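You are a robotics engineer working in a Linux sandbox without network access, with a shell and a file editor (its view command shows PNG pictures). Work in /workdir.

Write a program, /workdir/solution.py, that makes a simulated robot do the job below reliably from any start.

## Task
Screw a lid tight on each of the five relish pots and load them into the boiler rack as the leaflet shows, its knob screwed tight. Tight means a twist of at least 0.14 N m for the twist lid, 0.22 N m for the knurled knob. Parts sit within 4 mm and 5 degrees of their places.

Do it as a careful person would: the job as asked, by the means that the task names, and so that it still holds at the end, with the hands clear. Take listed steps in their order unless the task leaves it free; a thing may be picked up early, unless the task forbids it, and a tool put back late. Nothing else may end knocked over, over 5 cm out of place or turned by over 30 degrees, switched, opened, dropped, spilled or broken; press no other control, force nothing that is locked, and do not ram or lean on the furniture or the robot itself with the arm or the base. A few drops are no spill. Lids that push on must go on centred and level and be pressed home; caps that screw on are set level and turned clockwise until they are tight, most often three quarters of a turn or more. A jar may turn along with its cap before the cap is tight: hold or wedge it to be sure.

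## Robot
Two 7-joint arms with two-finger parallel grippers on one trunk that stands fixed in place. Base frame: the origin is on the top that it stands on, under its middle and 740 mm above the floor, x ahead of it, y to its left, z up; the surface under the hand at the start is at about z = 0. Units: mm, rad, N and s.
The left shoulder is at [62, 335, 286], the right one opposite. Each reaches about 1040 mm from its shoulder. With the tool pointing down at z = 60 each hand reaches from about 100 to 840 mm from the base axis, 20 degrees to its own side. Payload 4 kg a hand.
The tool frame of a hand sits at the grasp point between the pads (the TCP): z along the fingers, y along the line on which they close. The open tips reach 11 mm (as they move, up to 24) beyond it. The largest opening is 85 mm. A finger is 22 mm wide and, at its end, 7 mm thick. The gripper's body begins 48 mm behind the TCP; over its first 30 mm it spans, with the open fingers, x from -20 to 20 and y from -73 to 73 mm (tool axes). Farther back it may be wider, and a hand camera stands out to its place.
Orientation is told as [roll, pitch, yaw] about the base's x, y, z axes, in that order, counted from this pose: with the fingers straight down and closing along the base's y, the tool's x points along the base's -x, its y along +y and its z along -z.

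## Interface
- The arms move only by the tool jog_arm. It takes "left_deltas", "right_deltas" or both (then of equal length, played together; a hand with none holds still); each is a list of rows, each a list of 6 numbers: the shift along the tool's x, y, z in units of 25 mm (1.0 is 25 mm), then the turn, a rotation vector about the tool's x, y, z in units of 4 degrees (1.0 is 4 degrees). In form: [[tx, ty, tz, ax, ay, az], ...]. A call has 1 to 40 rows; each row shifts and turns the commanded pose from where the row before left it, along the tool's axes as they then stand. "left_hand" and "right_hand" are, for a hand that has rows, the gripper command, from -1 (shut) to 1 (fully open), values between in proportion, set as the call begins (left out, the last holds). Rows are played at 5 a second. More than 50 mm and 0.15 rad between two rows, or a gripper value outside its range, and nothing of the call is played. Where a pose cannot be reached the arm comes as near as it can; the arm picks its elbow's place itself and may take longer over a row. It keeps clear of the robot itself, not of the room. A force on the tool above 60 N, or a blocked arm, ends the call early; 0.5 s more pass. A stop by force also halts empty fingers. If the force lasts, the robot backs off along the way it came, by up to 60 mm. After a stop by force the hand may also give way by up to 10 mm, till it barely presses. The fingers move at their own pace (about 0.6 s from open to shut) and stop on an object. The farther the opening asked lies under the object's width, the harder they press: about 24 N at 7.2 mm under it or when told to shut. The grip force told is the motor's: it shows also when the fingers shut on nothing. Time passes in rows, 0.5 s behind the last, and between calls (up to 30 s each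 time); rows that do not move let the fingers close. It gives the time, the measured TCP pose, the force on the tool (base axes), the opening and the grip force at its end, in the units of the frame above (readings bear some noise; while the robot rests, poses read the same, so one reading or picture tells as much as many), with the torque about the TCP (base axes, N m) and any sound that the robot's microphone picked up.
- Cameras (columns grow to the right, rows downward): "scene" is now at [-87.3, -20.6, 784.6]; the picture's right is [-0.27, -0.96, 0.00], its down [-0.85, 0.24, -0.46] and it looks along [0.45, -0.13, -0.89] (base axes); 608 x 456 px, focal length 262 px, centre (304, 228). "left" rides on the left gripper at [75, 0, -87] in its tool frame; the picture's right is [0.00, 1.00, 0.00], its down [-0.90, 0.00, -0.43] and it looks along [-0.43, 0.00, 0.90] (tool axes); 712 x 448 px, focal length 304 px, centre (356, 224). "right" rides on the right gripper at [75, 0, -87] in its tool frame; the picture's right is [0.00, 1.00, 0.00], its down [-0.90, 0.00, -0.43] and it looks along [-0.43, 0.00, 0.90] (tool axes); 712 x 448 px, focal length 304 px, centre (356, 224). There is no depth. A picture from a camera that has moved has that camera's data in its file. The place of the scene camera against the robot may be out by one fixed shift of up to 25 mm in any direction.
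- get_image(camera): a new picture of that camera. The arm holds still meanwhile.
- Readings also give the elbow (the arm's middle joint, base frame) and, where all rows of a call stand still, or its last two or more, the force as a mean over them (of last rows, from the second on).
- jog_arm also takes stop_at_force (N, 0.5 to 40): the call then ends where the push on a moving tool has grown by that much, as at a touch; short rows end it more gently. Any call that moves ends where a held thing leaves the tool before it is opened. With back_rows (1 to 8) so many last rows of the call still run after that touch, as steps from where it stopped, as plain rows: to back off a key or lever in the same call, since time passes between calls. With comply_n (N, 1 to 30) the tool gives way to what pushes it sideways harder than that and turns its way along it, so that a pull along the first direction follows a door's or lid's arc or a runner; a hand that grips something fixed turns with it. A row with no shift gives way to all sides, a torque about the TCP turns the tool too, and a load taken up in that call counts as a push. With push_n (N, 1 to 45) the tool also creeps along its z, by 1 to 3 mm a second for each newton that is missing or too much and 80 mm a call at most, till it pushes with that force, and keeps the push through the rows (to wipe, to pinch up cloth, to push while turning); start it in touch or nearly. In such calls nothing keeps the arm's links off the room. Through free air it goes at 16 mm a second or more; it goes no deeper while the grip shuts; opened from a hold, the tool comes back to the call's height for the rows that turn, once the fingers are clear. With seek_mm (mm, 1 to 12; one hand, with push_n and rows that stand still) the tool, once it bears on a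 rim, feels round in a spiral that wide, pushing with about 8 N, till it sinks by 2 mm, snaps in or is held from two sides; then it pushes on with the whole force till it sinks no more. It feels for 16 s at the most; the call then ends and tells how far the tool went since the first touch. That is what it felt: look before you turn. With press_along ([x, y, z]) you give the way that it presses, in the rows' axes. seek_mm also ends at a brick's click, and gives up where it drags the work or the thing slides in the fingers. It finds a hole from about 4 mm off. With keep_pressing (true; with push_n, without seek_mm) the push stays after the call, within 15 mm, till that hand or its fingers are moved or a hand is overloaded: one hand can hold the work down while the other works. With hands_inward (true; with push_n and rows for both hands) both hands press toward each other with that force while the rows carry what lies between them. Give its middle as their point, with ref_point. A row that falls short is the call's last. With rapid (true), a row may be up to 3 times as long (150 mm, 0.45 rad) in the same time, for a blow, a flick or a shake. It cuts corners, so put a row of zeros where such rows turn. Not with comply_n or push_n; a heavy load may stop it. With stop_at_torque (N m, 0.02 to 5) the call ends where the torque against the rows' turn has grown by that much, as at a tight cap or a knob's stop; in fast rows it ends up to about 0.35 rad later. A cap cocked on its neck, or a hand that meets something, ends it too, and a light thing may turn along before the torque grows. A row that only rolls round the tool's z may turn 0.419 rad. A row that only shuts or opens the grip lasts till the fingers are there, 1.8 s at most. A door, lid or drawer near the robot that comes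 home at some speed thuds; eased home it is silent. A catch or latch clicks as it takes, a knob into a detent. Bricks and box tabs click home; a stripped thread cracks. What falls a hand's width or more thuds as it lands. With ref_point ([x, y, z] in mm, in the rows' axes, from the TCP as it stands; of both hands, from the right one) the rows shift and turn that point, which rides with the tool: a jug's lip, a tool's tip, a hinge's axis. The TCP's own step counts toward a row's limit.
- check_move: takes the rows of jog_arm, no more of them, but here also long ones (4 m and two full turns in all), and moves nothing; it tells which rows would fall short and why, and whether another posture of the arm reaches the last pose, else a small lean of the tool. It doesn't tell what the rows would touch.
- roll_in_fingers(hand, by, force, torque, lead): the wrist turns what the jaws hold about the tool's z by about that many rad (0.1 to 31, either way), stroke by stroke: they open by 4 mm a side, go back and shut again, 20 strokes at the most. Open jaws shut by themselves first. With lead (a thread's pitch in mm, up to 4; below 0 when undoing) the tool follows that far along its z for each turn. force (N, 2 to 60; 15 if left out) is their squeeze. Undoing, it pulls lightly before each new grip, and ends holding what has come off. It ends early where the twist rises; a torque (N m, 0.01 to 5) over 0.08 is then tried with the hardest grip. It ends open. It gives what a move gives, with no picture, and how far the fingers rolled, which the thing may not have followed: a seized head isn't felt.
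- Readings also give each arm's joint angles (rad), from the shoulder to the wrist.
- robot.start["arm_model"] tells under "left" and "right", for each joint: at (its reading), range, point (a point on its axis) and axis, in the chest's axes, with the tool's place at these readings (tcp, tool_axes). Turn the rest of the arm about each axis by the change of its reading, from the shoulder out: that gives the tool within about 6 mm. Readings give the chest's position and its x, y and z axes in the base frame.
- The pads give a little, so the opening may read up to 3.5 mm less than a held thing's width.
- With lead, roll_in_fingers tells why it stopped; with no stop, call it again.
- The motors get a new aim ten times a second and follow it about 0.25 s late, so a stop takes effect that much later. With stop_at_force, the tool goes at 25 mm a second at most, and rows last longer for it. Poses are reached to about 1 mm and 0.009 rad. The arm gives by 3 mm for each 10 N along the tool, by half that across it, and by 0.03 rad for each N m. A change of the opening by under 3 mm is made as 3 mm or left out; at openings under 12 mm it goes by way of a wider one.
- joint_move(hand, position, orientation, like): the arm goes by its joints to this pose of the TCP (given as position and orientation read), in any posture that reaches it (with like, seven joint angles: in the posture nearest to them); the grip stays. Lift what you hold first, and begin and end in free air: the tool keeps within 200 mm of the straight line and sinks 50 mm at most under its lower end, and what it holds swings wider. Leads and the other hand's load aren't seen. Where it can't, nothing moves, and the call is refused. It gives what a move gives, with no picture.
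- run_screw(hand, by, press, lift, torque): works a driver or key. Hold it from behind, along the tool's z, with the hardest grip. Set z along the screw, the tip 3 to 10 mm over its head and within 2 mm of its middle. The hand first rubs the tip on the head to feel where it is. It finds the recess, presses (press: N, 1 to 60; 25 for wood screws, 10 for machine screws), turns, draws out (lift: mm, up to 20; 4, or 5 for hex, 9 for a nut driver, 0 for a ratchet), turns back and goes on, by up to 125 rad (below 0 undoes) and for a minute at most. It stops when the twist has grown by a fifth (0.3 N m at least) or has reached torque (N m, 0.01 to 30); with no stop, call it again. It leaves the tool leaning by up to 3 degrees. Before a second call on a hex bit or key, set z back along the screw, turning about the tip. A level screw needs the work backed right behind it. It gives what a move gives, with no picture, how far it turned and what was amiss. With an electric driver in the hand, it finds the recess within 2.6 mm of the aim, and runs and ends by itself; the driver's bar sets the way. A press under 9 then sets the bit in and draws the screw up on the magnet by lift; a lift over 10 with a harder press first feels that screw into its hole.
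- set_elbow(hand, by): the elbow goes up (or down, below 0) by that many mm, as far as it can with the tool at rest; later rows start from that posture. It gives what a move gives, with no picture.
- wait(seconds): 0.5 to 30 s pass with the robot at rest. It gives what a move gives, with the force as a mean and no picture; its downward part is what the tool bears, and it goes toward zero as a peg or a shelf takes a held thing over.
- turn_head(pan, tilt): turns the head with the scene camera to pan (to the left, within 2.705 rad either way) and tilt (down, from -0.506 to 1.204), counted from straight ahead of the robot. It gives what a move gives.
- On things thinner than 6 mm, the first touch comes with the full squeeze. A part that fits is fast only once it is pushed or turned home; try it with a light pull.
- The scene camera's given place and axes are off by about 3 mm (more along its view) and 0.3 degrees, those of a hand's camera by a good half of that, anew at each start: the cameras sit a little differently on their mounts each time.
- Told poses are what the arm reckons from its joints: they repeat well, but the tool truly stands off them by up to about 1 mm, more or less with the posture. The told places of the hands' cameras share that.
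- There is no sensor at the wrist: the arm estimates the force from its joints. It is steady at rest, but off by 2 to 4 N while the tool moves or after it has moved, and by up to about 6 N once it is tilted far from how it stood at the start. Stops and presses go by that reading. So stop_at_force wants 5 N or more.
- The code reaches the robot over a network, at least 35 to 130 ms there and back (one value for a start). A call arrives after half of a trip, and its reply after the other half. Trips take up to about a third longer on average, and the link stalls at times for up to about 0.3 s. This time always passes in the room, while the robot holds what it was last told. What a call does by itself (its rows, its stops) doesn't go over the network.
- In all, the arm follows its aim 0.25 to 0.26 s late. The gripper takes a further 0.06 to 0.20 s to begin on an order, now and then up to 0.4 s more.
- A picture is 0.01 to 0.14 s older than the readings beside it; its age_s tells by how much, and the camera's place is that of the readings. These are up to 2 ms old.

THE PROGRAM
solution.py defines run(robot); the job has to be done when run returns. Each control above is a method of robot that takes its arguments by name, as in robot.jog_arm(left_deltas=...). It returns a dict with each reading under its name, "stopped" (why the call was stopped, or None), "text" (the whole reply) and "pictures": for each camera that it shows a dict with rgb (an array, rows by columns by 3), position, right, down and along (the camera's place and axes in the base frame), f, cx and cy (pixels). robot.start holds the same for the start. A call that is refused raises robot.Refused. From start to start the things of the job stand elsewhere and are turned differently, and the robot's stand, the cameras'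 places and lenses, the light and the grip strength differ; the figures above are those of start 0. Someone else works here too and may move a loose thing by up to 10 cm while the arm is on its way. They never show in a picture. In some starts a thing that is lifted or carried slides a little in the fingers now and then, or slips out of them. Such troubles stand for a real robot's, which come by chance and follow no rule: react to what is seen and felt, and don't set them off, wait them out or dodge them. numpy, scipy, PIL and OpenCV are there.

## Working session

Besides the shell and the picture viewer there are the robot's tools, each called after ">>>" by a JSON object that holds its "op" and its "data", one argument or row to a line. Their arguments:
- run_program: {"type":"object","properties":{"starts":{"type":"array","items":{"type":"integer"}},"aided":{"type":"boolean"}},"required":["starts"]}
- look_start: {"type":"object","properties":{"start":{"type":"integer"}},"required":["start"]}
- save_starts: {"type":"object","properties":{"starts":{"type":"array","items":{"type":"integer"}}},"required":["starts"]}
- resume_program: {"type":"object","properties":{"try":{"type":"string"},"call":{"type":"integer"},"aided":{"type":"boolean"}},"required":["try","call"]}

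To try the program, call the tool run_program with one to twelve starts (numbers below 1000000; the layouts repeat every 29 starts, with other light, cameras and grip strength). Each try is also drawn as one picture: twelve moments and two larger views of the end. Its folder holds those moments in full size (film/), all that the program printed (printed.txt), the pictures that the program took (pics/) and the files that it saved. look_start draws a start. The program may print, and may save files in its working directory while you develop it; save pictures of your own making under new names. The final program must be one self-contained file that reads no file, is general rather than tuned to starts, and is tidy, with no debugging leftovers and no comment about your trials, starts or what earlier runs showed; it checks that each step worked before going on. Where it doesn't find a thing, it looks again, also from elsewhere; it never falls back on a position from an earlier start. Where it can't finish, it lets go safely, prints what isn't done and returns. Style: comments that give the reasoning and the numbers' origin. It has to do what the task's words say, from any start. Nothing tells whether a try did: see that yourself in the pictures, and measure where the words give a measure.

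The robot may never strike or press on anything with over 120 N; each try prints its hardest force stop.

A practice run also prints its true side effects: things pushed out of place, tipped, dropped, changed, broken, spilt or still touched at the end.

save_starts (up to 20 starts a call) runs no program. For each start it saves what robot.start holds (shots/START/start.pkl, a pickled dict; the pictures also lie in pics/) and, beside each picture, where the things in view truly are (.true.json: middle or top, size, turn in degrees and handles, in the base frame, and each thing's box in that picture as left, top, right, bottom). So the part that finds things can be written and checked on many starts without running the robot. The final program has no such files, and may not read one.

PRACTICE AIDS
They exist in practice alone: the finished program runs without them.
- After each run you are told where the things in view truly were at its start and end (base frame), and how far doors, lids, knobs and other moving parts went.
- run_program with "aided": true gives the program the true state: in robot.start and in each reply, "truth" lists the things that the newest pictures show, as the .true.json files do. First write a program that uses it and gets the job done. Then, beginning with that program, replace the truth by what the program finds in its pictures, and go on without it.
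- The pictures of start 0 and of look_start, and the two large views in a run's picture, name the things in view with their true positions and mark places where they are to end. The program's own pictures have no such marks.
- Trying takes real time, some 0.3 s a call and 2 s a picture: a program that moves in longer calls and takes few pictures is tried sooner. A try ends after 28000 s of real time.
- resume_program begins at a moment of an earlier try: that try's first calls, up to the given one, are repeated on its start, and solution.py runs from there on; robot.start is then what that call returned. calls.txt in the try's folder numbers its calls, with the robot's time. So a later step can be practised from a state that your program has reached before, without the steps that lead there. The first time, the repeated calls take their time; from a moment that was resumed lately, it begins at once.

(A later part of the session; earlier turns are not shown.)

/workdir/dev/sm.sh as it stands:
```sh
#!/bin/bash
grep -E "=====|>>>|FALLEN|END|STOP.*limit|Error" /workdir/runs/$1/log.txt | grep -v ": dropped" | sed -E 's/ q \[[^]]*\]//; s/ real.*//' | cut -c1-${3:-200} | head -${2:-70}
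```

```bash
cd /workdir && cat src/4_job.py | sed -n 1,420p
```

```text
# ---------------------------------------------------------------------------- the job

LEANS = np.radians([0, -10, 12, -20, 24, -30, 34, 42, 50, 58, 65])   # tried in turn until a thing is in reach
RACK_LEAN = radians(25)   # with more lean the camera sees little of the rack, so a stopover is better
LOOK_BACK = 130.0   # from so far behind a grasp the hand camera shows the largest part whole
CLEAR = 185.0       # a hand at this height carries any load over the rack's stud
SPARE = 16.0        # the fingers come down so much wider than the thing; in the rack there is room for half
MISREAD = 3.5       # the pads give, so the opening may read so far from a held thing's width
LIFT = 15.0         # a thing leaves and nears the table straight up and down for so far
LID_STROKE = radians(60)     # the last 24 degrees of the thread, and what the pads give
KNOB_STROKE = radians(225)   # five of the knob's eight flats, so that each grip meets two


@dataclass
class Grasp:
    arm: Arm
    pose: Pose
    merit: float


class Job:
    def __init__(self, robot):
        self.link = Link(robot)
        self.arms = [Arm(self.link, "left"), Arm(self.link, "right")]
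        self.room = Room(self.arms)
        self.eyes = Eyes(self.link, self.room)
        self.parking = {}
        self.rack = self.divider = None
        self.surveyed = self.troubled = False
        self.lost = None              # the kind of a part that may lie any way up
        self.working = self.arms[0]   # the arm that was last sent somewhere
        self.tried = Counter()        # how often each grasp was chosen: a repeat counts against it

    def placed(self, kind):
        return self.room.known(kind, self.room.loaded)

    def to_do(self):
        """The steps that are still due, in the leaflet's order; what the rack and the hand hold decides."""
        load, closed, knob = self.working.load, self.placed(CLOSED_POT), self.placed(KNOB)
        slack = load and load.thing.kind is CLOSED_POT and not load.thing.done
        steps = [(self.troubled, "clearing up", self.recover),
                 (not self.surveyed, "finding the parts", self.begin),
                 (self.lost, "retrieving a part", self.retrieve),
                 (not self.divider, "setting the divider", self.set_divider),
                 (not (self.divider and self.divider.done), "turning the divider", self.turn_divider),
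                 (slack and not load.lean and any(self.meetings(self.working)), "tightening a lid", self.tighten_lid),
                 (load, "seating a pot", self.seat_pot),
                 (len(self.placed(POT) + closed) < POT.count, "fetching the pots", self.fetch_pot),
                 (not all(pot.done for pot in closed), "lifting a pot to tighten its lid", self.lift_out),
                 (len(closed) < POT.count, "setting the lids", self.set_lid),
                 (not self.placed(DISC), "setting the disc", self.set_disc),
                 (not knob, "setting the knob", self.set_knob),
                 (not (knob and knob[0].done), "tightening the knob", self.tighten_knob)]
        return [(name, step) for due, name, step in steps if due]

    # ------------------------------------------------------------------ moving about

    def travel(self, arm, goal):
        """Park the other arm, then take a clear way to the goal."""
        self.park(self.other(arm))
        self.working = arm
        self.untangle(arm)
        self.take_way(arm, goal)
        if self.untangle(arm):
            self.take_way(arm, goal)

    def untangle(self, arm):
        """Close to its base an arm may turn over, which leaves its joints near their stops. True if it had."""
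        if arm.load or not arm.turned_over:
            return False
        try:
            self.take_way(arm, self.aloft(arm, -10))
        except Trouble:
            arm.go(arm.pose.level(Leaflet.HEIGHT + 80))
        arm.unwind(self.aloft(arm, -10))
        return True

    def take_way(self, arm, goal):
        shunned = []
        while len(shunned) < 6 and (way := self.room.way(arm, goal, shunned)):
            poses = arm.sweep(way, 28.0 if arm.load else 40.0)[1:]
            if arm.can_follow(poses):
                # Beside the wall the elbow is checked every few rows.
                rows, stray = (6, 35) if self.room.from_wall(arm.shoulder) < 200 else (len(poses), 90)
                for first in range(0, len(poses), rows):
                    arm.follow(poses[first:first + rows])
                    arm.lift_elbow(stray)
                if np.linalg.norm(arm.at - goal.at) > 4:
                    arm.go(goal)
                return
            shunned.append(way)
        raise Trouble(f"no clear way for the {arm.name} arm")

    def other(self, arm):
        return self.arms[arm is self.arms[0]]

    def park(self, arm):
        if np.linalg.norm(arm.at - self.parking[arm].at) > 10:
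            self.untangle(arm)
            self.take_way(arm, self.parking[arm])

    @staticmethod
    def aloft(arm, outward, distance=380.0, lean=0.0):
        """A pose high over the leaflet, so many degrees to the arm's own side."""
        azimuth = arm.side * radians(outward)
        return Pose(arm.shoulder + distance * heading(azimuth), azimuth, lean).level(400)

    # ------------------------------------------------------------------ finding things

    def look(self, arm):
        """Take a picture with this hand, and check the hold on its load."""
        picture = self.eyes.from_hand(arm)
        if not arm.load:
            return picture
        kind = arm.load.thing.kind
        if abs(arm.width - kind.width) > MISREAD or not self.eyes.measure_load(picture, arm):
            raise Trouble(f"the {kind.name} has slipped in the fingers")
        # The divider hides little: the rack shows through its rings.
        return picture if kind is DIVIDER else picture.without([hull(arm.carried())])

    def look_at_rack(self, arm):
        picture, expected = self.look(arm), self.rack.foot
        if not self.eyes.measure_rack(picture, self.rack):
            raise Trouble("the rack does not show")
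        if apart(self.rack.foot, expected) > 12:
            raise Trouble("the rack has been moved")
        return picture

    def begin(self):
        """Find the table, the leaflet and the parts, and true up the hand cameras on the rack."""
        for arm in self.arms:
            # Straight up first, as far as the wrist allows; turned inwards, the hand is then clear of any wall.
            arm.follow(line(arm.pose, arm.pose.level(400), 30))
        for arm in sorted(self.arms, key=lambda arm: arm.side * arm.at[1], reverse=True):
            arm.unwind(self.aloft(arm, -10))
        from_head, from_hands = [self.eyes.from_head(pan) for pan in HEAD_PANS], []
        for arm in self.arms:
            from_hands.append(self.look(arm))
            arm.go(self.aloft(arm, -10, 560, radians(35)))
            from_hands.append(self.look(arm))
            arm.go(self.aloft(arm, -10))
        self.eyes.map_room(from_head, from_hands)
        for arm in self.arms:
            for outward, distance in ((25, 380), (10, 380), (0, 380), (-10, 400), (-20, 430)):
                self.parking[arm] = self.aloft(arm, outward, distance)
                if self.room.wall_gap(arm, [arm.spheres(self.parking[arm], WIDE_OPEN)]) > 15:
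                    break
            self.room.rest(arm, self.parking[arm], WIDE_OPEN)
        self.search({kind: kind.count for kind in KINDS})
        if not self.room.known(RACK):
            raise Trouble("no rack in sight")
        self.rack = self.room.known(RACK)[0]
        for arm in self.arms:
            self.true_up(arm)
        self.surveyed = True

    def views(self):
        """Pictures of the table from one place after another."""
        if self.surveyed:
            yield from map(self.eyes.from_head, HEAD_PANS)
        for (distance, lean), outward, arm in product(((420, 0), (600, 25), (280, 0), (760, 45)),
                                                      (-40, 30, -10, -75), self.arms):
            pose = self.aloft(arm, outward, distance, radians(lean)).level(330)
            if self.room.gap(arm, [pose], WIDE_OPEN) > 10 and self.room.way(arm, pose):
                self.travel(arm, pose)
                yield self.look(arm)

    def search(self, wanted):
        """Look round until so many loose parts of each kind are known."""
        views = self.views()
        while any(len(self.room.known(kind)) < count for kind, count in wanted.items()):
            picture = next(views, None)
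            if not picture:
                self.eyes.refuted = []
                return
            self.eyes.update(picture)

    def true_up(self, arm):
        """Look at the rack from two opposite sides: the camera's own error changes sign between them."""
        pictures = []
        for _ in range(6):
            pose = Pose(self.rack.foot + UP * 175, arm.azimuth(self.rack.foot) + radians(80 if pictures else -80))
            if self.room.gap(arm, [pose], WIDE_OPEN) < 10:
                return
            self.travel(arm, pose)
            picture = self.look(arm)
            self.eyes.update(picture)
            if not self.eyes.measure_rack(picture, self.rack) or apart(self.rack.foot, pose.at) > 12:
                pictures = []
            elif pictures:
                return self.eyes.calibrate(arm, [*pictures, picture], self.rack)
            else:
                pictures = [picture]
        raise Trouble("could not measure the rack")

    # ------------------------------------------------------------------ picking up and putting down

    def room_at(self, arm, thing, pose):
        """The least gap as the open fingers come up to the thing along their own line."""
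        return self.room.gap(arm, pose.approach(), thing.kind.width + SPARE, ignore=[thing])

    def grasp(self, arm, thing, foot, lean):
        """The best grasp with this lean on the thing at that place, or None."""
        grasps = []
        for twist in range(-105, 106, 15):
            pose = holding(thing.kind, foot, arm.azimuth(foot) + radians(twist), lean)
            if arm.joints(pose):
                gap = min(self.room_at(arm, thing, pose),
                          self.room.gap(arm, [pose.back(LOOK_BACK)], WIDE_OPEN, ignore=[thing]) - 4)
                # Room beyond 14 mm is no gain; twist, lean and a long reach all cost accuracy.
                cost = abs(twist) * (0.04 + 0.1 * abs(lean)) + 15 * abs(lean) + 0.01 * apart(foot, arm.shoulder)
                if gap > 2:
                    grasps.append(Grasp(arm, pose, min(gap, 14) - cost - 20 * arm.winds(pose)))
        for grasp in sorted(grasps, key=lambda grasp: -grasp.merit):
            load, lifted = Load(thing, grasp.pose.axes.T @ (foot - grasp.pose.at), lean, 0.0), grasp.pose.raised(LIFT)
            if arm.joints(lifted) and any(True for _ in self.room.exits(arm, lifted, thing.kind.width, load)):
                return grasp
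        return None

    def plan(self, thing, serves):
        """The thing, a grasp for it, and a stopover if that hand cannot take it straight in; or None.

        serves(arm, lean) tells whether a hand that holds it so can put it into the rack.
        """
        def key(grasp):
            return thing, grasp.arm, grasp.pose.lean

        def direct(grasp):
            return bool(abs(grasp.pose.lean) < RACK_LEAN and serves(grasp.arm, grasp.pose.lean))

        def worth(grasp):
            return grasp.merit + 40 * direct(grasp) + 2 * (grasp.arm is self.working) - 5 * self.tried[key(grasp)]

        grasps = []
        for arm in self.arms:
            found = (self.grasp(arm, thing, thing.foot, lean) for lean in LEANS)
            grasps += islice(filter(None, found), 3)
        takers = [arm for arm in self.arms if serves(arm, 0.0)]
        for grasp in sorted(grasps, key=worth, reverse=True):
            if not self.room.way(grasp.arm, grasp.pose.back(LOOK_BACK)):
                continue
            stopover = None if direct(grasp) else self.resting_place(thing, grasp.arm, grasp.pose.lean, takers)
            if stopover or serves(grasp.arm, grasp.pose.lean):
                self.tried[key(grasp)] += 1
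                return thing, grasp, stopover
        return None

    def resting_place(self, thing, arm, lean, takers):
        """A free place and yaw where this hand can set the thing down and one of the takers take it."""
        def cost(entry):
            place, space = entry
            cramp = arm.cramp(Pose(place, arm.azimuth(place), max(lean, 0.0)))
            return apart(place, thing.foot) + apart(place, self.rack.foot) - 4 * min(space, 60) + 3 * cramp

        def well_in_reach(taker, place):
            return 300 < apart(place, taker.shoulder) < 650

        for place, _ in sorted(self.room.free_places(thing), key=cost):
            if any(well_in_reach(taker, place) for taker in takers):
                giving = self.grasp(arm, thing, place, lean)
                if giving and any(self.grasp(taker, thing, place, 0.0) for taker in takers):
                    return place, giving.pose.yaw
        return None

    def fetch(self, kind, serves):
        """Get a thing of that kind into a hand that can put it into the rack; returns that hand."""
        near = self.rack.foot
        for _ in range(8):
            self.search({kind: 1})
            things = sorted(self.room.known(kind), key=lambda thing: apart(thing.foot, near))
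            plan = next(filter(None, (self.plan(thing, serves) for thing in things)), None)
            if not plan:
                break
            thing, grasp, stopover = plan
            if not self.pick(grasp, thing):
                near = thing.foot
            elif stopover:
                self.put_down(grasp.arm, *stopover)
                near = stopover[0]
            else:
                return grasp.arm
        # They may be likenesses seen from afar, or lie another way up: the next try looks anew.
        self.refute(things)
        self.lost = kind if kind in SHAPES else None
        raise Trouble(f"no {kind.name} {'can be brought to the rack' if things else 'is in sight'}")

    def refute(self, things):
        self.room.loose = [thing for thing in self.room.loose if thing not in things]
        self.eyes.refuted += things

    def pick(self, grasp, thing):
        """Look, grasp and lift. False if the thing was not where it was thought to be."""
        arm, kind, expected = grasp.arm, thing.kind, thing.foot
        arm.opening = WIDE_OPEN
        self.travel(arm, grasp.pose.back(LOOK_BACK))
        picture = self.look(arm)
        self.eyes.update(picture)
        if apart(thing.foot, expected) > 20:
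            return False
        if thing not in self.room.loose or not self.eyes.measure(picture, thing):
            self.refute([thing])
            return False
        pose = holding(kind, thing.foot, grasp.pose.yaw, grasp.pose.lean)
        if self.room_at(arm, thing, pose) < 1:
            return False
        # One more look with the tips just over it, since someone may have moved it meanwhile.
        arm.opening = kind.width + SPARE
        short = min((kind.height - kind.tips + 14) / cos(pose.lean), 60)
        arm.go(pose.back(LOOK_BACK - 30), pose.back(short), within=0.8)
        if not (self.eyes.confirm(self.look(arm), thing) and self.take_hold(arm, thing, pose)):
            arm.opening = kind.width + SPARE
            arm.follow([arm.pose] * 2)
            arm.go(pose.back(90))
            return False
        self.room.loose.remove(thing)
        arm.go(pose.raised(LIFT), step=6)
        return True

    @staticmethod
    def take_hold(arm, thing, pose):
        """Feel the way to the grasp and shut the fingers; False if they meet something or miss the thing."""
        # The force estimate jumps now and then, so a touch counts only if it comes again.
        if arm.feel(pose, 3.5) and arm.feel(pose):
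            return False
        arm.grip(0)
        if abs(arm.width - thing.kind.width) > MISREAD:
            return False
        # The pads have drawn it to the middle between them.
        arm.load = Load(thing, arm.axes.T @ (thing.foot - arm.at) * [1, 0, 1], pose.lean, thing.angle - pose.yaw)
        return True

    def put_down(self, arm, place, yaw):
        """Set the load on the table. A part that may not be upright stays lost until it is examined."""
        low = arm.pose_for(place + UP * (LIFT + 5), yaw)
        # After a mishap the load may hang lower than is thought, by as much as a pot under a lid.
        high = low.raised(POT.height)
        self.travel(arm, high if self.troubled and self.room.gap(arm, [high], arm.width) > 5 else low)
        if not self.lost:
            self.eyes.measure_load(self.eyes.from_hand(arm), arm)
        for _ in range(3):
            if not arm.feel(arm.pose_for(place - UP * 4, yaw)) or arm.load_foot()[2] < 3:
                break
        thing = self.let_go(arm, SPARE)
        thing.foot[2], thing.blur = 0.0, 3.0
        if not self.lost:
            self.room.loose.append(thing)
        arm.go(arm.pose.back(90))

    def put_aside(self, arm):
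        place = self.resting_place(arm.load.thing, arm, arm.load.lean, self.arms)
        if not place:
            raise Trouble(f"no free place for the {arm.load.thing.kind.name}")
        self.put_down(arm, *place)

    @staticmethod
    def let_go(arm, spare):
        thing, arm.load = arm.carried(), None
        arm.grip(thing.kind.width + spare)
        return thing

    # ------------------------------------------------------------------ putting things into the rack

    def reaches(self, arm, kind, foot, yaws, lean=0.0):
        """Whether the hand has room to hold a thing at this seat, and over it, in all these yaws."""
        poses = [holding(kind, foot, yaw, lean) for yaw in yaws]
        poses += [pose.level(205) for pose in poses]
        # The fingers' way between the loaded parts is fixed by the choice of yaws.
        ignore = self.room.loaded + ([] if kind is POT else [self.rack])
        return self.room.gap(arm, poses, kind.width + SPARE / 2, ignore=ignore) > 3

    def on_post(self, z):
        return self.rack.foot + UP * z

    def spoke(self, foot):
        return atan2(foot[1] - self.rack.foot[1], foot[0] - self.rack.foot[0])

    def across_spoke(self, arm, foot, lean=0.0):
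        """A yaw in which the hand can hold a pot in the ring at this place, or None.

        Only fingers that close across the ring's spoke fit between the post and the other pots.
        """
        return next((yaw for yaw in arm.yaws(foot, self.spoke(foot), pi) if self.reaches(arm, POT, foot, [yaw], lean)),
                    None)

    @staticmethod
    def rarest(mine, others):
        """Of the seats that this arm can serve, those that the other one cannot go first."""
        if not mine:
            raise Trouble("no seat is in reach")
        return min(mine.items(), key=lambda item: item[0] in others)

    def bring(self, arm, seat, yaw, height, back=None):
        """Carry the load over its seat, and measure the rack and the hold there; returns the picture.

        A hand that leans forwards stays back, or its load would hide the seat.
        """
        back = max(0.0, 130 * tan(arm.load.lean)) if back is None else back
        over = arm.pose_for(seat, yaw).level(height)
        poses = [over.moved(-share * back * heading(yaw)) for share in (1, 0.7, 0.4, 0)]
        clear = (pose for pose in poses if self.room.gap(arm, [pose], arm.width, arm.load) > 5)
        self.travel(arm, next(clear, over))
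        return self.look_at_rack(arm)

    @staticmethod
    def insert(arm, seat, yaw, entry):
        """Lower the load to its seat. entry is the height of its foot where it could first catch."""
        seated, drop = arm.pose_for(seat, yaw), entry - seat[2]
        arm.go(seated.level(arm.at[2]), seated.raised(drop + 7), within=0.6)
        for attempt in range(4):
            if attempt:
                arm.press(8, seek_mm=2 + attempt)
            arm.feel(arm.pose.raised(seat[2] - 3 - arm.load_foot()[2]))
            # The foot's height is known to a mm or two; the more often the seek finds it held, the more is allowed.
            if arm.load_foot()[2] - seat[2] < max(min(drop / 2, 6), 1.2 * attempt):
                return
        # A thread may have caught all the same, and would drag the rest along: a pull after turning will tell.
        if arm.load.thing.kind not in (LID, KNOB):
            raise Trouble(f"the {arm.load.thing.kind.name} does not go down to its seat")

    def leave(self, arm, seat, spare):
```

```bash
cd /workdir && sed -n 420,915p src/4_job.py
```

```text
    def leave(self, arm, seat, spare):
        """Let go of the seated load, draw back and see that it stays; returns it."""
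        thing = replace(self.let_go(arm, spare), foot=seat)
        self.room.loaded.append(thing)
        arm.go(arm.pose.level(CLEAR))
        picture = self.look_at_rack(arm)
        if not self.eyes.confirm(picture, thing):
            self.room.loaded.remove(thing)
            raise Trouble(f"the {thing.kind.name} does not show in its place")
        return thing

    def set_divider(self):
        def serves(arm, lean):
            yaws = arm.azimuth(self.rack.foot) + np.array([-FIFTH, 0, FIFTH]) / 2
            return self.reaches(arm, DIVIDER, self.on_post(PLATE_TOP), yaws, lean)

        arm = self.fetch(DIVIDER, serves)
        picture = self.bring(arm, self.on_post(PLATE_TOP), arm.azimuth(self.rack.foot), CLEAR + 5)
        self.eyes.measure_holes(picture, self.rack)
        yaw = arm.yaws(self.rack.foot, self.off_pattern(arm.load.angle), FIFTH)[0]
        # Its hub is 10 mm over its feet, so it meets the stud when they are that far below the tip.
        self.insert(arm, self.on_post(PLATE_TOP), yaw, entry=STUD_TOP - 10)
        self.divider = self.leave(arm, self.on_post(PLATE_TOP), SPARE)

    def off_pattern(self, angle):
        """The turn from this heading to the nearest one in which the leaflet shows a ring."""
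        return wrap(self.rack.angle + RING_TO_HOLES - angle, FIFTH)

    def turn_divider(self):
        """Check the rings' angle and put it right: the round hub may turn in the fingers, and pots jostle them."""
        # The pots may be 4 mm off, of which their play takes 1.5; a degree is one more. The rings may be 5 degrees off.
        for allowed in np.radians([1, 1.5, 2, 2.5, 4]):
            self.eyes.measure_holes(self.look_at_rack(self.working), self.rack)
            miss = self.off_pattern(self.divider.angle)
            if abs(miss) < allowed:
                self.divider.done = True
                return
            arm = self.turn_by_pot(miss) if self.placed(CLOSED_POT) else self.turn_by_hub(miss)
            arm.go(arm.pose.level(CLEAR))
        raise Trouble("the divider's rings do not stand as the leaflet shows")

    def turn_by_hub(self, angle):
        arm = self.working
        pose = holding(DIVIDER, self.divider.foot, arm.pose.yaw, arm.pose.lean)
        arm.opening = DIVIDER.width + SPARE
        arm.go(pose.level(arm.at[2]), pose.raised(STUD_TOP - DIVIDER.tips), within=0.8)
        if not self.take_hold(arm, self.divider, pose):
            raise Trouble("the fingers have missed the hub")
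        arm.load = None
        arm.go(holding(DIVIDER, self.divider.foot + UP, pose.yaw + angle, pose.lean))
        self.divider.angle += angle
        arm.grip(DIVIDER.width + SPARE)
        return arm

    def turn_by_pot(self, angle):
        """The pots bar the way to the hub, so one of them pushes its ring round.

        It goes past its place by its own play, the hub's, and that of the pots that are dragged along, and then back.
        """
        pot = copy(self.placed(CLOSED_POT)[-1])
        arm, pose = self.take_by_lid(pot)
        arm.load, home = None, self.off_pattern(self.spoke(pot.foot))
        for turn in (home + np.sign(angle) * 3 * RING_PLAY / RING_ORBIT, home):
            arm.go(Pose(swung(pose.at, self.rack.foot, turn), pose.yaw + turn), step=2, within=0.8)
        arm.grip(CLOSED_POT.width + SPARE / 2)
        return arm

    def empty_rings(self, arm, lean):
        """The empty rings that the hand can serve, each with a yaw."""
        yaws = {ring: self.across_spoke(arm, self.divider.ring(ring), lean) for ring in range(POT.count)
                if not self.pot_in(ring)}
        return {ring: yaw for ring, yaw in yaws.items() if yaw is not None}

    def pot_in(self, ring):
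        pots = self.placed(POT) + self.placed(CLOSED_POT)
        return next((pot for pot in pots if apart(pot.foot, self.divider.ring(ring)) < POT.radius), None)

    def fetch_pot(self):
        self.fetch(CLOSED_POT if CLOSED_POT in self.eyes.sought else POT, self.empty_rings)

    def seat_pot(self):
        arm = self.working
        ring, yaw = self.rarest(self.empty_rings(arm, arm.load.lean), self.empty_rings(self.other(arm), 0.0))
        self.bring(arm, self.divider.ring(ring), yaw, CLEAR - 28 + arm.load.thing.kind.tips)
        seat = self.divider.ring(ring)
        self.insert(arm, seat, yaw + wrap(self.spoke(seat) - yaw, pi), entry=RING_TOP)
        self.leave(arm, seat, SPARE / 2)
        # After the last pot nothing more will jostle the rings, so their angle is due for another check.
        self.divider.done = sum(pot.done for pot in self.placed(CLOSED_POT)) < POT.count

    # ------------------------------------------------------------------ the lids

    def strokes(self, arm):
        """The open pots that the hand can serve, each with the first and last yaw of a stroke.

        The thread is half a turn long: the stroke takes nearly all of that if there is room.
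        It ends with the fingers along or across the spoke, where they can open between the lids.
        """
        found = {}
        for pot, stroke in product(self.placed(POT), np.radians([170, 125, 80])):
            foot = pot.foot + UP * (LID_HOME - PLATE_TOP)
            for middle in arm.yaws(foot, self.spoke(foot) + stroke / 2, pi / 2, radians(135) - stroke / 2):
                yaws = np.linspace(middle + stroke / 2, middle - stroke / 2, 8)
                if pot not in found and self.reaches(arm, LID, foot, yaws):
                    found[pot] = yaws[0], yaws[-1]
        return found

    def set_lid(self):
        self.eyes.sought = KINDS   # all the pots are in the rack
        arm = self.fetch(LID, lambda arm, lean: not lean and self.strokes(arm))
        pot, (first, last) = self.rarest(self.strokes(arm), self.strokes(self.other(arm)))
        # The pot has play in its ring, so the lid is aimed at the pot itself.
        if not self.eyes.measure(self.bring(arm, pot.foot, first, CLEAR + 20), pot, reach=4):
            raise Trouble("the open pot does not show in its ring")
        self.insert(arm, pot.foot + UP * (LID_STARTS - PLATE_TOP), first, entry=PLATE_TOP + POT.height)
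        arm.press(6)
        arm.load, pot.kind = None, CLOSED_POT
        arm.spin(first - last, radians(8), push_n=6)
        arm.ease()
        arm.grip(LID.width + SPARE / 2)
        arm.go(arm.pose.level(CLEAR))

    def meetings(self, arm):
        """Where this hand can hold out a closed pot: the pot's foot, its first pose, and the other hand's.

        The other hand points straight away from its shoulder, which keeps its wrist untwisted.
        """
        helper = self.other(arm)
        for distance, inward in product((665, 710, 755), (62, 70, 54, 46, 38, 30)):
            yaw = -helper.side * radians(inward)
            foot = (helper.shoulder + distance * heading(yaw)) * [1, 1, 0] + UP * 160
            stroke = [holding(CLOSED_POT, foot, yaw + side * LID_STROKE / 2, 0.0) for side in (1, -1)]
            if (all(abs(pose.yaw - arm.azimuth(foot)) < radians(130) for pose in stroke)
                    and self.room.gap(arm, stroke, WIDE_OPEN) > 10):
                yield foot, stroke[0], Pose(foot + UP * 22, yaw, radians(85)).back(6)

    def take_by_lid(self, pot):
        """Grip a closed pot in its ring; returns the hand and its pose."""
        for arm in (self.working, self.other(self.working)):
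            yaw = self.across_spoke(arm, pot.foot)
            if yaw is not None and any(self.meetings(arm)):
                break
        else:
            raise Trouble("no hand can take the closed pot")
        arm.opening = CLOSED_POT.width + SPARE / 2
        self.travel(arm, holding(CLOSED_POT, pot.foot, yaw, 0.0).level(CLEAR + 5))
        if not self.eyes.measure(self.look_at_rack(arm), pot, reach=4):
            raise Trouble("the lid does not show on its pot")
        pose = holding(CLOSED_POT, pot.foot, yaw, 0.0)
        arm.go(pose.level(arm.at[2]), pose.raised(24), within=0.8)
        if not self.take_hold(arm, pot, pose):
            raise Trouble("the fingers have missed the lid")
        return arm, pose

    def lift_out(self):
        """In its ring a pot spins at about 0.1 N m, and no second hand has room there: lift it by its lid."""
        pot = next(pot for pot in self.placed(CLOSED_POT) if not pot.done)
        arm, pose = self.take_by_lid(pot)
        self.room.loaded.remove(pot)
        arm.go(pose.raised(40), step=8)
        arm.go(pose.level(CLEAR + 30))

    def tighten_lid(self):
        """Hold the pot with the other hand, and twist the lid until that hand feels that it is tight."""
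        arm, helper = self.working, self.other(self.working)
        foot, first, hold = next(self.meetings(arm))
        self.travel(arm, first)
        self.look(arm)
        arm.go(arm.pose_for(foot, first.yaw), within=0.8)
        self.room.rest(arm, arm.pose, CLOSED_POT.width, arm.load)
        helper.opening = WIDE_OPEN
        try:
            self.take_way(helper, hold.back(85))
            try:
                helper.go(hold, step=12, within=1.0)
                self.twist_lid(arm, helper)
            finally:
                helper.grip(WIDE_OPEN)
                helper.go(helper.pose.back(85))
            self.park(helper)
        except Trouble:
            self.park(helper)
            raise
        finally:
            self.room.rest(arm, self.parking[arm], WIDE_OPEN)

    @staticmethod
    def twist_lid(arm, helper):
        """Hold the pot and turn the lid in small steps until it is tight.

        0.14 N m are asked for, but the mean of the two arms' readings may be off by 0.3, so only
        0.6 leave no doubt. A weak grip slips before that, at 0.35 N m or more. That shows in the
        opening, which grows by most of a mm as the pads climb over one of the lid's ridges.
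        """
        start, slack = arm.pose, arm.twist - helper.twist
        helper.grip(0)
        if helper.width < POT.width / 2:
            # The lid has come up alone. It is set down from the fingertips' height.
            arm.load = Load(Thing(LID, arm.at), np.array([0, 0, tip_reach(LID.width) + 3]), 0.0, 0.0)
            raise Trouble("the lid's thread has not taken")
        if abs(helper.width - POT.width) > MISREAD:
            raise Trouble("the second hand has no hold on the pot")
        felt = 0.0
        for _ in range(4):
            narrowest = arm.width
            for _ in range(20):
                # At the thread's end the twist grows by up to 0.2 N m a degree, so 3 degrees are a safe step.
                if arm.spin(LID_STROKE / 20, radians(4)) or arm.width < narrowest - 1.5:
                    break
                felt, narrowest = max(felt, (arm.twist - helper.twist - slack) / 2), min(narrowest, arm.width)
                if felt > (0.3 if arm.width > narrowest + 0.5 else 0.6):
                    arm.load.thing.done = True
                    return
            arm.grip(CLOSED_POT.width + SPARE / 2)
            arm.go(start)
            arm.grip(0)
        raise Trouble("the lid does not get tight")

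    # ------------------------------------------------------------------ the disc and the knob

    def set_disc(self):
        def serves(arm, lean):
            return self.reaches(arm, DISC, self.on_post(POST_TOP), [arm.azimuth(self.rack.foot)], lean)

        arm = self.fetch(DISC, serves)
        yaw = arm.azimuth(self.rack.foot)
        # The disc leaves the camera a band of 15 degrees; from this far back the band crosses the stud.
        self.bring(arm, self.rack.foot, yaw, 260, back=95 + 200 * tan(arm.load.lean))
        self.insert(arm, self.on_post(POST_TOP), yaw, entry=STUD_TOP)
        self.leave(arm, self.on_post(POST_TOP), SPARE)

    def set_knob(self):
        def serves(arm, lean):
            yaws = arm.azimuth(self.rack.foot) + np.linspace(-KNOB_STROKE, KNOB_STROKE, 7) / 2
            return not lean and self.reaches(arm, KNOB, self.on_post(KNOB_HOME), yaws)

        arm = self.fetch(KNOB, serves)
        yaw = arm.azimuth(self.rack.foot) + KNOB_STROKE / 2
        self.bring(arm, self.rack.foot, yaw, CLEAR + 10)
        self.insert(arm, self.on_post(KNOB_STARTS), yaw, entry=STUD_TOP)
        arm.press(5)
        arm.spin(KNOB_STROKE, radians(8), push_n=5)
        arm.ease()
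        self.pull_at_knob(arm)
        if arm.load:
            raise Trouble("the knob's thread has not taken")

    def pull_at_knob(self, arm):
        """If its thread has taken, the rack's 21 N hold the hand back, time and again: then let go of it."""
        lifted, knob = arm.pose.raised(10), arm.carried()
        if arm.feel(lifted) and arm.feel(lifted):
            self.let_go(arm, 12)
            self.room.loaded.append(replace(knob, foot=knob.foot * [1, 1, 0] + UP * (KNOB_STARTS - KNOB_PITCH / 2)))

    def tighten_knob(self):
        """Stroke by stroke until the twist rises. Past that point it grows by 0.05 N m a degree.

        The torque's reading jumps while the arm moves, so a stop alone proves nothing. The knob is
        tight when a stroke gets nowhere and the reading drops by well over the 0.22 N m that are
        asked for as the resting hand lets go.
        """
        arm, knob = self.working, self.placed(KNOB)[0]
        for _ in range(18):
            flats = (arm.azimuth(knob.foot) + KNOB_STROKE / 2 + 0.1 - arm.pose.yaw) // (pi / 4)
            start = holding(KNOB, knob.foot, arm.pose.yaw + flats * pi / 4, 0.0)
            if flats:
                arm.spin(arm.pose.yaw - start.yaw, radians(20))
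            arm.lift_elbow(90)
            arm.go(start.level(arm.at[2]), start)
            arm.grip(0)
            if abs(arm.width - KNOB.width) > MISREAD:
                raise Trouble("the fingers have missed the knob")
            stroke = start.yaw - arm.azimuth(knob.foot) + KNOB_STROKE / 2
            if arm.spin(stroke, radians(10), stop_at_torque=0.3):
                arm.spin(radians(5), radians(1.5))
            held, turned = arm.twist, start.yaw - arm.pose.yaw
            arm.grip(KNOB.width + 12)
            if turned < radians(45) and held - arm.twist > 0.35:
                knob.done = True
                return arm.go(arm.pose.level(CLEAR + 15))
            knob.foot[2] = max(knob.foot[2] - KNOB_PITCH * turned / (2 * pi), KNOB_HOME)
        raise Trouble("the knob does not get tight")

    # ------------------------------------------------------------------ when a step fails

    def recover(self):
        """Raise the hand, set down what it holds, and see anew what is where."""
        arm = self.working
        if arm.load and arm.load.thing.kind is KNOB and apart(arm.load_foot(), self.rack.foot) < 10:
            self.pull_at_knob(arm)
        kind = arm.load.thing.kind if arm.load else None
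        if kind is CLOSED_POT:
            self.eyes.sought = (RACK, DISC, DIVIDER, POT, CLOSED_POT, LID, KNOB)
        if kind and arm.width < kind.width - 8:
            arm.load = None
        # A lid or the knob may have turned over even in the fingers.
        if kind in (LID, KNOB) or (kind in POTS and not arm.load):
            self.lost = self.lost or kind
        if not arm.load and not arm.opening:
            arm.grip(arm.width + SPARE / 2)
        if arm.at[2] < CLEAR - 5:
            # Leaning far, the wrist would meet its stop on the way up; only a load has to keep the lean.
            arm.go(replace(arm.pose, lean=min(arm.pose.lean, pi if arm.load else radians(40))).level(CLEAR))
        if arm.load:
            # Only a closed pot that is still held well goes on as it is.
            if (kind is not CLOSED_POT or self.lost or arm.load.lean
                    or not self.eyes.measure_load(self.eyes.from_hand(arm), arm)):
                self.put_aside(arm)
        elif self.surveyed and not self.lost and not self.placed(KNOB):
            arm.grip(WIDE_OPEN)
            self.eyes.update(self.look(arm))
        if self.divider and not self.placed(DISC) and not arm.load:
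            self.take_stock()
        self.troubled = False

    def take_stock(self):
        """See what is in the rack: a pot may have stayed behind without its lid, or a lid fallen onto a pot."""
        arm = min(self.arms, key=lambda arm: abs(apart(arm.shoulder, self.rack.foot) - 450))
        self.travel(arm, Pose(self.rack.foot, arm.azimuth(self.rack.foot)).level(CLEAR + 15))
        picture = self.look_at_rack(arm)
        if self.lost in POTS:
            return   # one that has jammed in its ring could pass for seated from this one side
        for ring, kind in product(range(POT.count), POTS):
            known, seen = self.pot_in(ring), Thing(kind, self.divider.ring(ring))
            if (not known or known.kind is not kind) and self.eyes.measure(picture, seen, reach=4):
                self.room.loaded = [thing for thing in self.room.loaded if thing is not known] + [seen]
        disc = Thing(DISC, self.on_post(POST_TOP))
        if self.eyes.confirm(picture, disc):
            self.room.loaded.append(disc)

    def retrieve(self):
        """Find the part that is lost, and turn it until it stands upright on the table."""
        kind = self.lost
        alike = POTS if kind in POTS else (LID, CLOSED_POT) if kind is LID else (KNOB,)
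        for _ in range(6):
            if sum(thing.kind in alike for thing in self.room.loose + self.room.loaded) >= kind.count:
                break
            fallen = self.find_fallen(kind)
            if not fallen:
                self.lost = None
                raise Trouble(f"the {kind.name} is nowhere to be seen")
            seats = [self.divider.ring(ring) for ring in range(POT.count) if kind in POTS and not self.pot_in(ring)]
            seat = next((seat for seat in seats if apart(seat, fallen.middle) < 5), None)
            if seat is not None and fallen.middle[2] < RING_TOP + 12 and fallen.axis[2] > 0:
                self.room.loaded.append(Thing(kind, seat))   # it has fallen into a ring
                break
            if fallen.bottom < 8 and abs(fallen.axis[2]) > cos(radians(20)):
                thing = Thing(kind, fallen.middle * [1, 1, 0], blur=3.0)
                if self.feels_upright(thing) if kind is LID else fallen.axis[2] > 0:
                    self.room.loose.append(thing)
                    break
                fallen = Fallen(kind, thing.foot + UP * SHAPES[kind][-1][-1], Rotation.from_euler("x", pi))
            elif kind is LID and fallen.axis[2] < 0:
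                # Its silhouette does not tell its sides apart, so it is laid flat by the shorter turn.
                fallen.turn *= Rotation.from_euler("x", pi)
            self.turn_up(fallen)
        else:
            raise Trouble(f"the {kind.name} does not come to stand upright")
        self.lost = None

    def find_fallen(self, kind):
        """Examine each patch of the part's colour, beginning with those near the hand that last held it."""
        last, examined = self.working.at, []
        self.working.grip(WIDE_OPEN)
        for picture in chain([self.look(self.working)], self.views()):
            for place in sorted(self.eyes.patches(picture, kind), key=lambda place: apart(place, last)):
                if all(apart(place, other) > 25 for other in examined):
                    examined.append(place)
                    pictures = self.look_round(place)
                    if len(pictures) > 1 and (fallen := self.eyes.fit_fallen(pictures, kind, place)):
                        return fallen
        return None

    def look_round(self, place):
        """Three close pictures of this place, from sides as far apart as the arms can get."""
        def merit(stand):
            arm, pose = stand
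            distances = [np.linalg.norm(pose.at + pose.axes @ CAMERA - picture.position) for picture in pictures]
            return min(distances, default=0) + 100 * (arm is self.working) - 2 * arm.cramp(pose) - 100 * pose.lean

        # So far ahead of the place and beside it, the camera still has it in view and clear of the fingers.
        stands, pictures, offsets = [], [], (70, -50, 30 + 110j, 30 - 110j, -50 + 100j, -50 - 100j)
        for arm, offset, lean in product(self.arms, offsets, np.radians([0, 25, 45])):
            aim = place + abs(offset) * heading(arm.azimuth(place) + np.angle(offset))
            pose = Pose(aim, arm.azimuth(aim), lean).back(140)
            if self.room.gap(arm, [pose], WIDE_OPEN) > 10:
                stands.append((arm, pose))
        while stands and len(pictures) < 3:
            (arm, pose), *stands = sorted(stands, key=merit, reverse=True)
            arm.opening = WIDE_OPEN
            if self.room.way(arm, pose):
                self.travel(arm, pose)
                pictures.append(self.look(arm))
        return pictures

    def feels_upright(self, lid):
        """A lid's two sides look much alike, but shut fingers go 9 mm further down into its hollow."""
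        def tips_at(z):
            return Pose(lid.foot + UP * (z + PAD_HALF_WIDTH * abs(sin(lean))), yaw, lean).back(tip_reach(0))

        plan = self.plan(lid, lambda arm, lean: True)
        if not plan:
            raise Trouble("no hand gets to the fallen lid")
        arm, yaw, lean = plan[1].arm, plan[1].pose.yaw, plan[1].pose.lean
        self.travel(arm, plan[1].pose.back(LOOK_BACK))
        arm.grip(0)
        arm.go(tips_at(25), within=0.8)
        if arm.feel(tips_at(4)):
            arm.feel(tips_at(4))
        upright = arm.at[2] > tips_at(7.5).at[2]
        arm.go(tips_at(25), plan[1].pose.back(LOOK_BACK))
        return upright

    def turns(self, fallen):
        """Grasps across the part's level diameter, best first: kind, arm, pose and the lean to set it down with.

        Low over the table the hand can lean from -40 to 65 degrees, and from -50 to 80 with the part
        under it. So one turn leaves an upturned lid some 65 degrees short, from where it falls upright.
        """
        grasps, axis = [], fallen.axis
        twists, leans = np.radians(range(-120, 121, 5)), np.radians(range(-40, 66, 15))
        for (kind, along), arm, twist, lean, depth in product(HOLDS[fallen.kind], self.arms, twists, leans, (10, 5, 0)):
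            middle = fallen.middle + along * axis
            yaw = arm.azimuth(middle) + twist
            if abs(axis @ heading(yaw + pi / 2)) < 0.1:
                upright = wrap(lean + atan2(axis @ heading(yaw), axis[2]) - radians(15)) + radians(15)
                last = float(np.clip(upright, radians(-50), radians(80)))
                lowest = middle[2] - depth * cos(lean) - PAD_HALF_WIDTH * abs(sin(lean))
                pose = Pose(middle, yaw, lean).back(tip_reach(kind.width) - depth).raised(max(0, 3 - lowest))
                cost = (8 * abs(upright - last) + 5 * abs(axis @ pose.axes[:, 1]) + lean ** 2 + last ** 2 / 2
                        + abs(twist) / 3 - depth / 5 + along / 15 + arm.cramp(pose) / 100 + self.tried[kind, arm, lean])
                grasps.append((cost, kind, arm, pose, last))
        for _, kind, arm, pose, last in sorted(grasps, key=lambda grasp: grasp[0]):
            if self.room.gap(arm, pose.approach(), kind.width + 12) > 1 and not arm.winds(pose):
                yield kind, arm, pose, last

    def pinches(self, fallen):
        """The same for a part that lies on its side with no room there: by its ends it is brought into the open."""
        if abs(fallen.axis[2]) > sin(radians(45 if fallen.kind is LID else 20)):
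            return
        kind = fallen.kind.on_its_side()
        # Of a lid between the pots only the top can be had, and that perhaps only beside the stud.
        for share, aside, arm in product((0, 0.5, 0.63, 0.75), (0, 10, -10, 18, -18), self.arms):
            for yaw in arm.yaws(fallen.middle, atan2(*fallen.axis[1::-1]) + pi / 2, pi):
                upwards = np.cross(fallen.axis, heading(yaw))
                tips = fallen.middle + aside * heading(yaw) + share * kind.tips * upwards * np.sign(upwards[2])
                pose = Pose(tips, yaw).back(tip_reach(kind.width))
                # The stud is 3 mm thinner than the post whose radius it is given.
                if self.room.gap(arm, pose.approach(), kind.width + 12) > -1.5:
                    yield kind, arm, pose, 0.0

    def turn_up(self, fallen):
        """Pick the part up, and set it down at a free place as nearly upright as the hand can turn it."""
        for kind, arm, pose, lean in chain(islice(self.turns(fallen), 40), islice(self.pinches(fallen), 10)):
            thing = Thing(kind, fallen.middle)
            if self.room.way(arm, pose.back(90)) and (rest := self.resting_place(thing, arm, lean, self.arms)):
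                break
        else:
            raise Trouble(f"no hand can take the fallen {fallen.kind.name}")
        self.tried[kind, arm, pose.lean] += 1
        arm.opening = kind.width + 12
        self.travel(arm, pose.back(90))
        arm.go(pose.back(50), within=0.8)
        if not self.take_hold(arm, thing, pose):
            raise Trouble(f"the fingers have missed the fallen {kind.name}")
        # Its foot is taken to lie under its middle, as low as the part will reach when it is turned.
        axes = Pose(pose.at, pose.yaw, lean).axes
        turned = Fallen(fallen.kind, 0 * UP, Rotation.from_matrix(axes @ pose.axes.T) * fallen.turn)
        arm.load.offset, arm.load.lean = arm.load.offset + axes.T @ UP * turned.bottom, lean
        arm.go(pose.raised(40), step=8)
        self.put_down(arm, *rest)

    def finish(self):
        """Leave both hands empty and clear of the work."""
        try:
            if self.working.load:
                self.put_aside(self.working)
            for arm in self.parking:
                self.park(arm)
        except Trouble as trouble:
            print(f"drawing back: {trouble}")


def run(robot):
    job, failures = Job(robot), Counter()
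    # A step that has failed eight times will not get better; clearing up still comes first.
    while (steps := job.to_do()) and failures[steps[0][0]] < 8:
        name, step = steps[0]
        try:
            step()
        except Trouble as trouble:
            print(f"{name}: {trouble}")
            failures[name] += 1
            job.troubled = True
    job.finish()
    print("Not done: " + ", ".join(name for name, _ in steps) if steps else "The rack is loaded.")
```

```bash
cd /workdir && dev/sm.sh 061_start258 60; echo; dev/sm.sh 061_start259 70
```

```text
===== finding the parts call 0
===== setting the divider call 115
===== turning the divider call 132
===== fetching the pots call 142
===== seating a pot call 152
===== fetching the pots call 163
===== seating a pot call 173
===== fetching the pots call 181
===== seating a pot call 191
===== fetching the pots call 202
===== seating a pot call 225
>>> seating a pot: the left arm stopped in row 5 (left hand): the held thing left the tool; the commanded pose is now the measured one
===== clearing up call 227
===== retrieving a part call 234
    FALLEN pot True at [410.0, 299.0, 34.0] [1.0, 0.89, 0.04] middle [411.1, 295.2, 32.8] tilt 2 way -40 bottom 1.9 cpu 18 [([412.0, 294.0, 34.0], 0)]
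===== fetching the pots call 259
===== seating a pot call 269
===== fetching the pots call 277
===== seating a pot call 285
===== setting the lids call 293
===== lifting a pot to tighten its lid call 316
===== tightening a lid call 324
===== seating a pot call 345
===== setting the lids call 356
===== lifting a pot to tighten its lid call 380
===== tightening a lid call 388
===== seating a pot call 413
===== setting the lids call 425
===== lifting a pot to tighten its lid call 447
===== tightening a lid call 455
===== seating a pot call 487
===== setting the lids call 497
===== lifting a pot to tighten its lid call 517
>>> lifting a pot to tighten its lid: the right arm stopped in row 7 (right hand): the held thing left the tool; the commanded pose is now the measured one
===== clearing up call 524
===== retrieving a part call 529
    FALLEN closed pot True at [346.0, 155.0, 75.0] [0.91, 0.88, 0.08] middle [341.1, 158.5, 43.1] tilt 19 way -52 bottom 4.1 cpu 11 [([283.0, 127.0, 38.0], 0), ([347.0, 150.0, 38.0], 0), ([343.0, 215.
===== fetching the pots call 542
>>> fetching the pots: no closed pot can be brought to the rack
===== clearing up call 542
===== retrieving a part call 547
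    FALLEN closed pot True at [346.0, 155.0, 75.0] [0.9, 0.88, 0.08] middle [340.8, 159.3, 42.4] tilt 20 way -55 bottom 3.2 cpu 13 [([283.0, 127.0, 38.0], 0), ([347.0, 150.0, 38.0], 0), ([343.0, 215.0
===== fetching the pots call 560
>>> fetching the pots: no closed pot can be brought to the rack
===== clearing up call 560
===== retrieving a part call 565
    FALLEN closed pot True at [346.0, 155.0, 75.0] [0.9, 0.88, 0.08] middle [341.5, 159.3, 42.3] tilt 19 way -57 bottom 3.3 cpu 10 [([283.0, 127.0, 38.0], 0), ([347.0, 150.0, 38.0], 0), ([343.0, 215.0
===== fetching the pots call 578
>>> fetching the pots: no closed pot can be brought to the rack
===== clearing up call 578
===== retrieving a part call 583
    FALLEN closed pot True at [346.0, 155.0, 75.0] [0.9, 0.88, 0.08] middle [340.5, 159.0, 43.9] tilt 20 way -51 bottom 4.5 cpu 11 [([283.0, 127.0, 38.0], 0), ([347.0, 150.0, 38.0], 0), ([343.0, 215.0
    FALLEN closed pot True at [436.0, 47.0, 35.0] [0.92, 0.92, 0.01] middle [439.1, 44.0, 36.6] tilt 2 way -69 bottom 2.6 cpu 11 [([440.0, 43.0, 34.0], 0)]
===== fetching the pots call 622
===== tightening a lid call 630
===== seating a pot call 658
===== setting the lids call 669
===== lifting a pot to tighten its lid call 689
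===== tightening a lid call 697
===== seating a pot call 725

===== finding the parts call 0
===== setting the divider call 35
===== turning the divider call 57
===== fetching the pots call 58
===== seating a pot call 68
===== fetching the pots call 79
===== seating a pot call 87
===== fetching the pots call 97
===== seating a pot call 105
===== fetching the pots call 113
===== seating a pot call 121
>>> seating a pot: the left arm stopped in row 8 (left hand): the held thing left the tool; the commanded pose is now the measured one
===== clearing up call 123
===== retrieving a part call 127
    FALLEN pot True at [438.0, 338.0, 34.0] [1.0, 0.93, 0.02] middle [445.0, 339.7, 28.7] tilt 88 way 89 bottom 3.0 cpu 6 [([445.0, 338.0, 30.0], 89)]
    FALLEN pot True at [683.0, 279.0, 34.0] [1.0, 0.93, 0.01] middle [681.9, 281.2, 33.6] tilt 1 way 21 bottom 3.2 cpu 10 [([682.0, 280.0, 34.0], 0)]
===== fetching the pots call 166
===== seating a pot call 176
===== fetching the pots call 187
===== seating a pot call 197
===== setting the lids call 209
===== lifting a pot to tighten its lid call 230
===== tightening a lid call 238
===== seating a pot call 267
===== setting the lids call 278
===== lifting a pot to tighten its lid call 299
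>>> lifting a pot to tighten its lid: the lid does not show on its pot
===== clearing up call 302
===== setting the lids call 307
===== lifting a pot to tighten its lid call 334
===== tightening a lid call 342
===== seating a pot call 366
===== setting the lids call 377
===== lifting a pot to tighten its lid call 409
===== tightening a lid call 420
===== seating a pot call 444
===== setting the lids call 455
===== lifting a pot to tighten its lid call 478
===== tightening a lid call 486
===== seating a pot call 509
===== setting the lids call 518
>>> setting the lids: no lid is in sight
===== clearing up call 673
===== retrieving a part call 676
    FALLEN lid True at [299.0, 11.0, 75.0] [0.63, 0.93, 0.05] middle [300.8, 8.7, 57.6] tilt 74 way 13 bottom 31.8 cpu 5 [([299.0, 7.0, 58.0], 104)]
    FALLEN lid True at [417.0, 114.0, 10.0] [0.97, 0.97, 0.08] middle [416.3, 112.4, 6.6] tilt 175 way 177 bottom -0.6 cpu 4 [([416.0, 112.0, 6.0], 180)]
    FALLEN lid True at [415.0, -221.0, 10.0] [1.0, 0.99, 0.04] middle [423.6, -222.8, 4.5] tilt 180 way 69 bottom -0.6 cpu 6 [([423.0, -224.0, 6.0], 0)]
===== setting the lids call 756
===== lifting a pot to tighten its lid call 776
===== tightening a lid call 784
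===== seating a pot call 817
===== turning the divider call 826
===== setting the disc call 844
>>> setting the disc: the left arm stopped in row 5 (left hand): the held thing left the tool; the commanded pose is now the measured one
===== clearing up call 852
===== setting the disc call 861
===== setting the knob call 882
===== tightening the knob call 902
>>> The rack is loaded.
===== end call 968
END R(282,1,0 y-105 t0) V(282,6,4 y-178 t0) P(229,16,4 y-59 t0) P(281,57,4 y-108 t0) P(316,-43,4 y-134 t0) P(251,-45,4 y-3 t0) P(336,20,4 y119 t0) D(283,2,75 y-41 t0) L(336,20,63 y100 t0) L(316,-43,63
```

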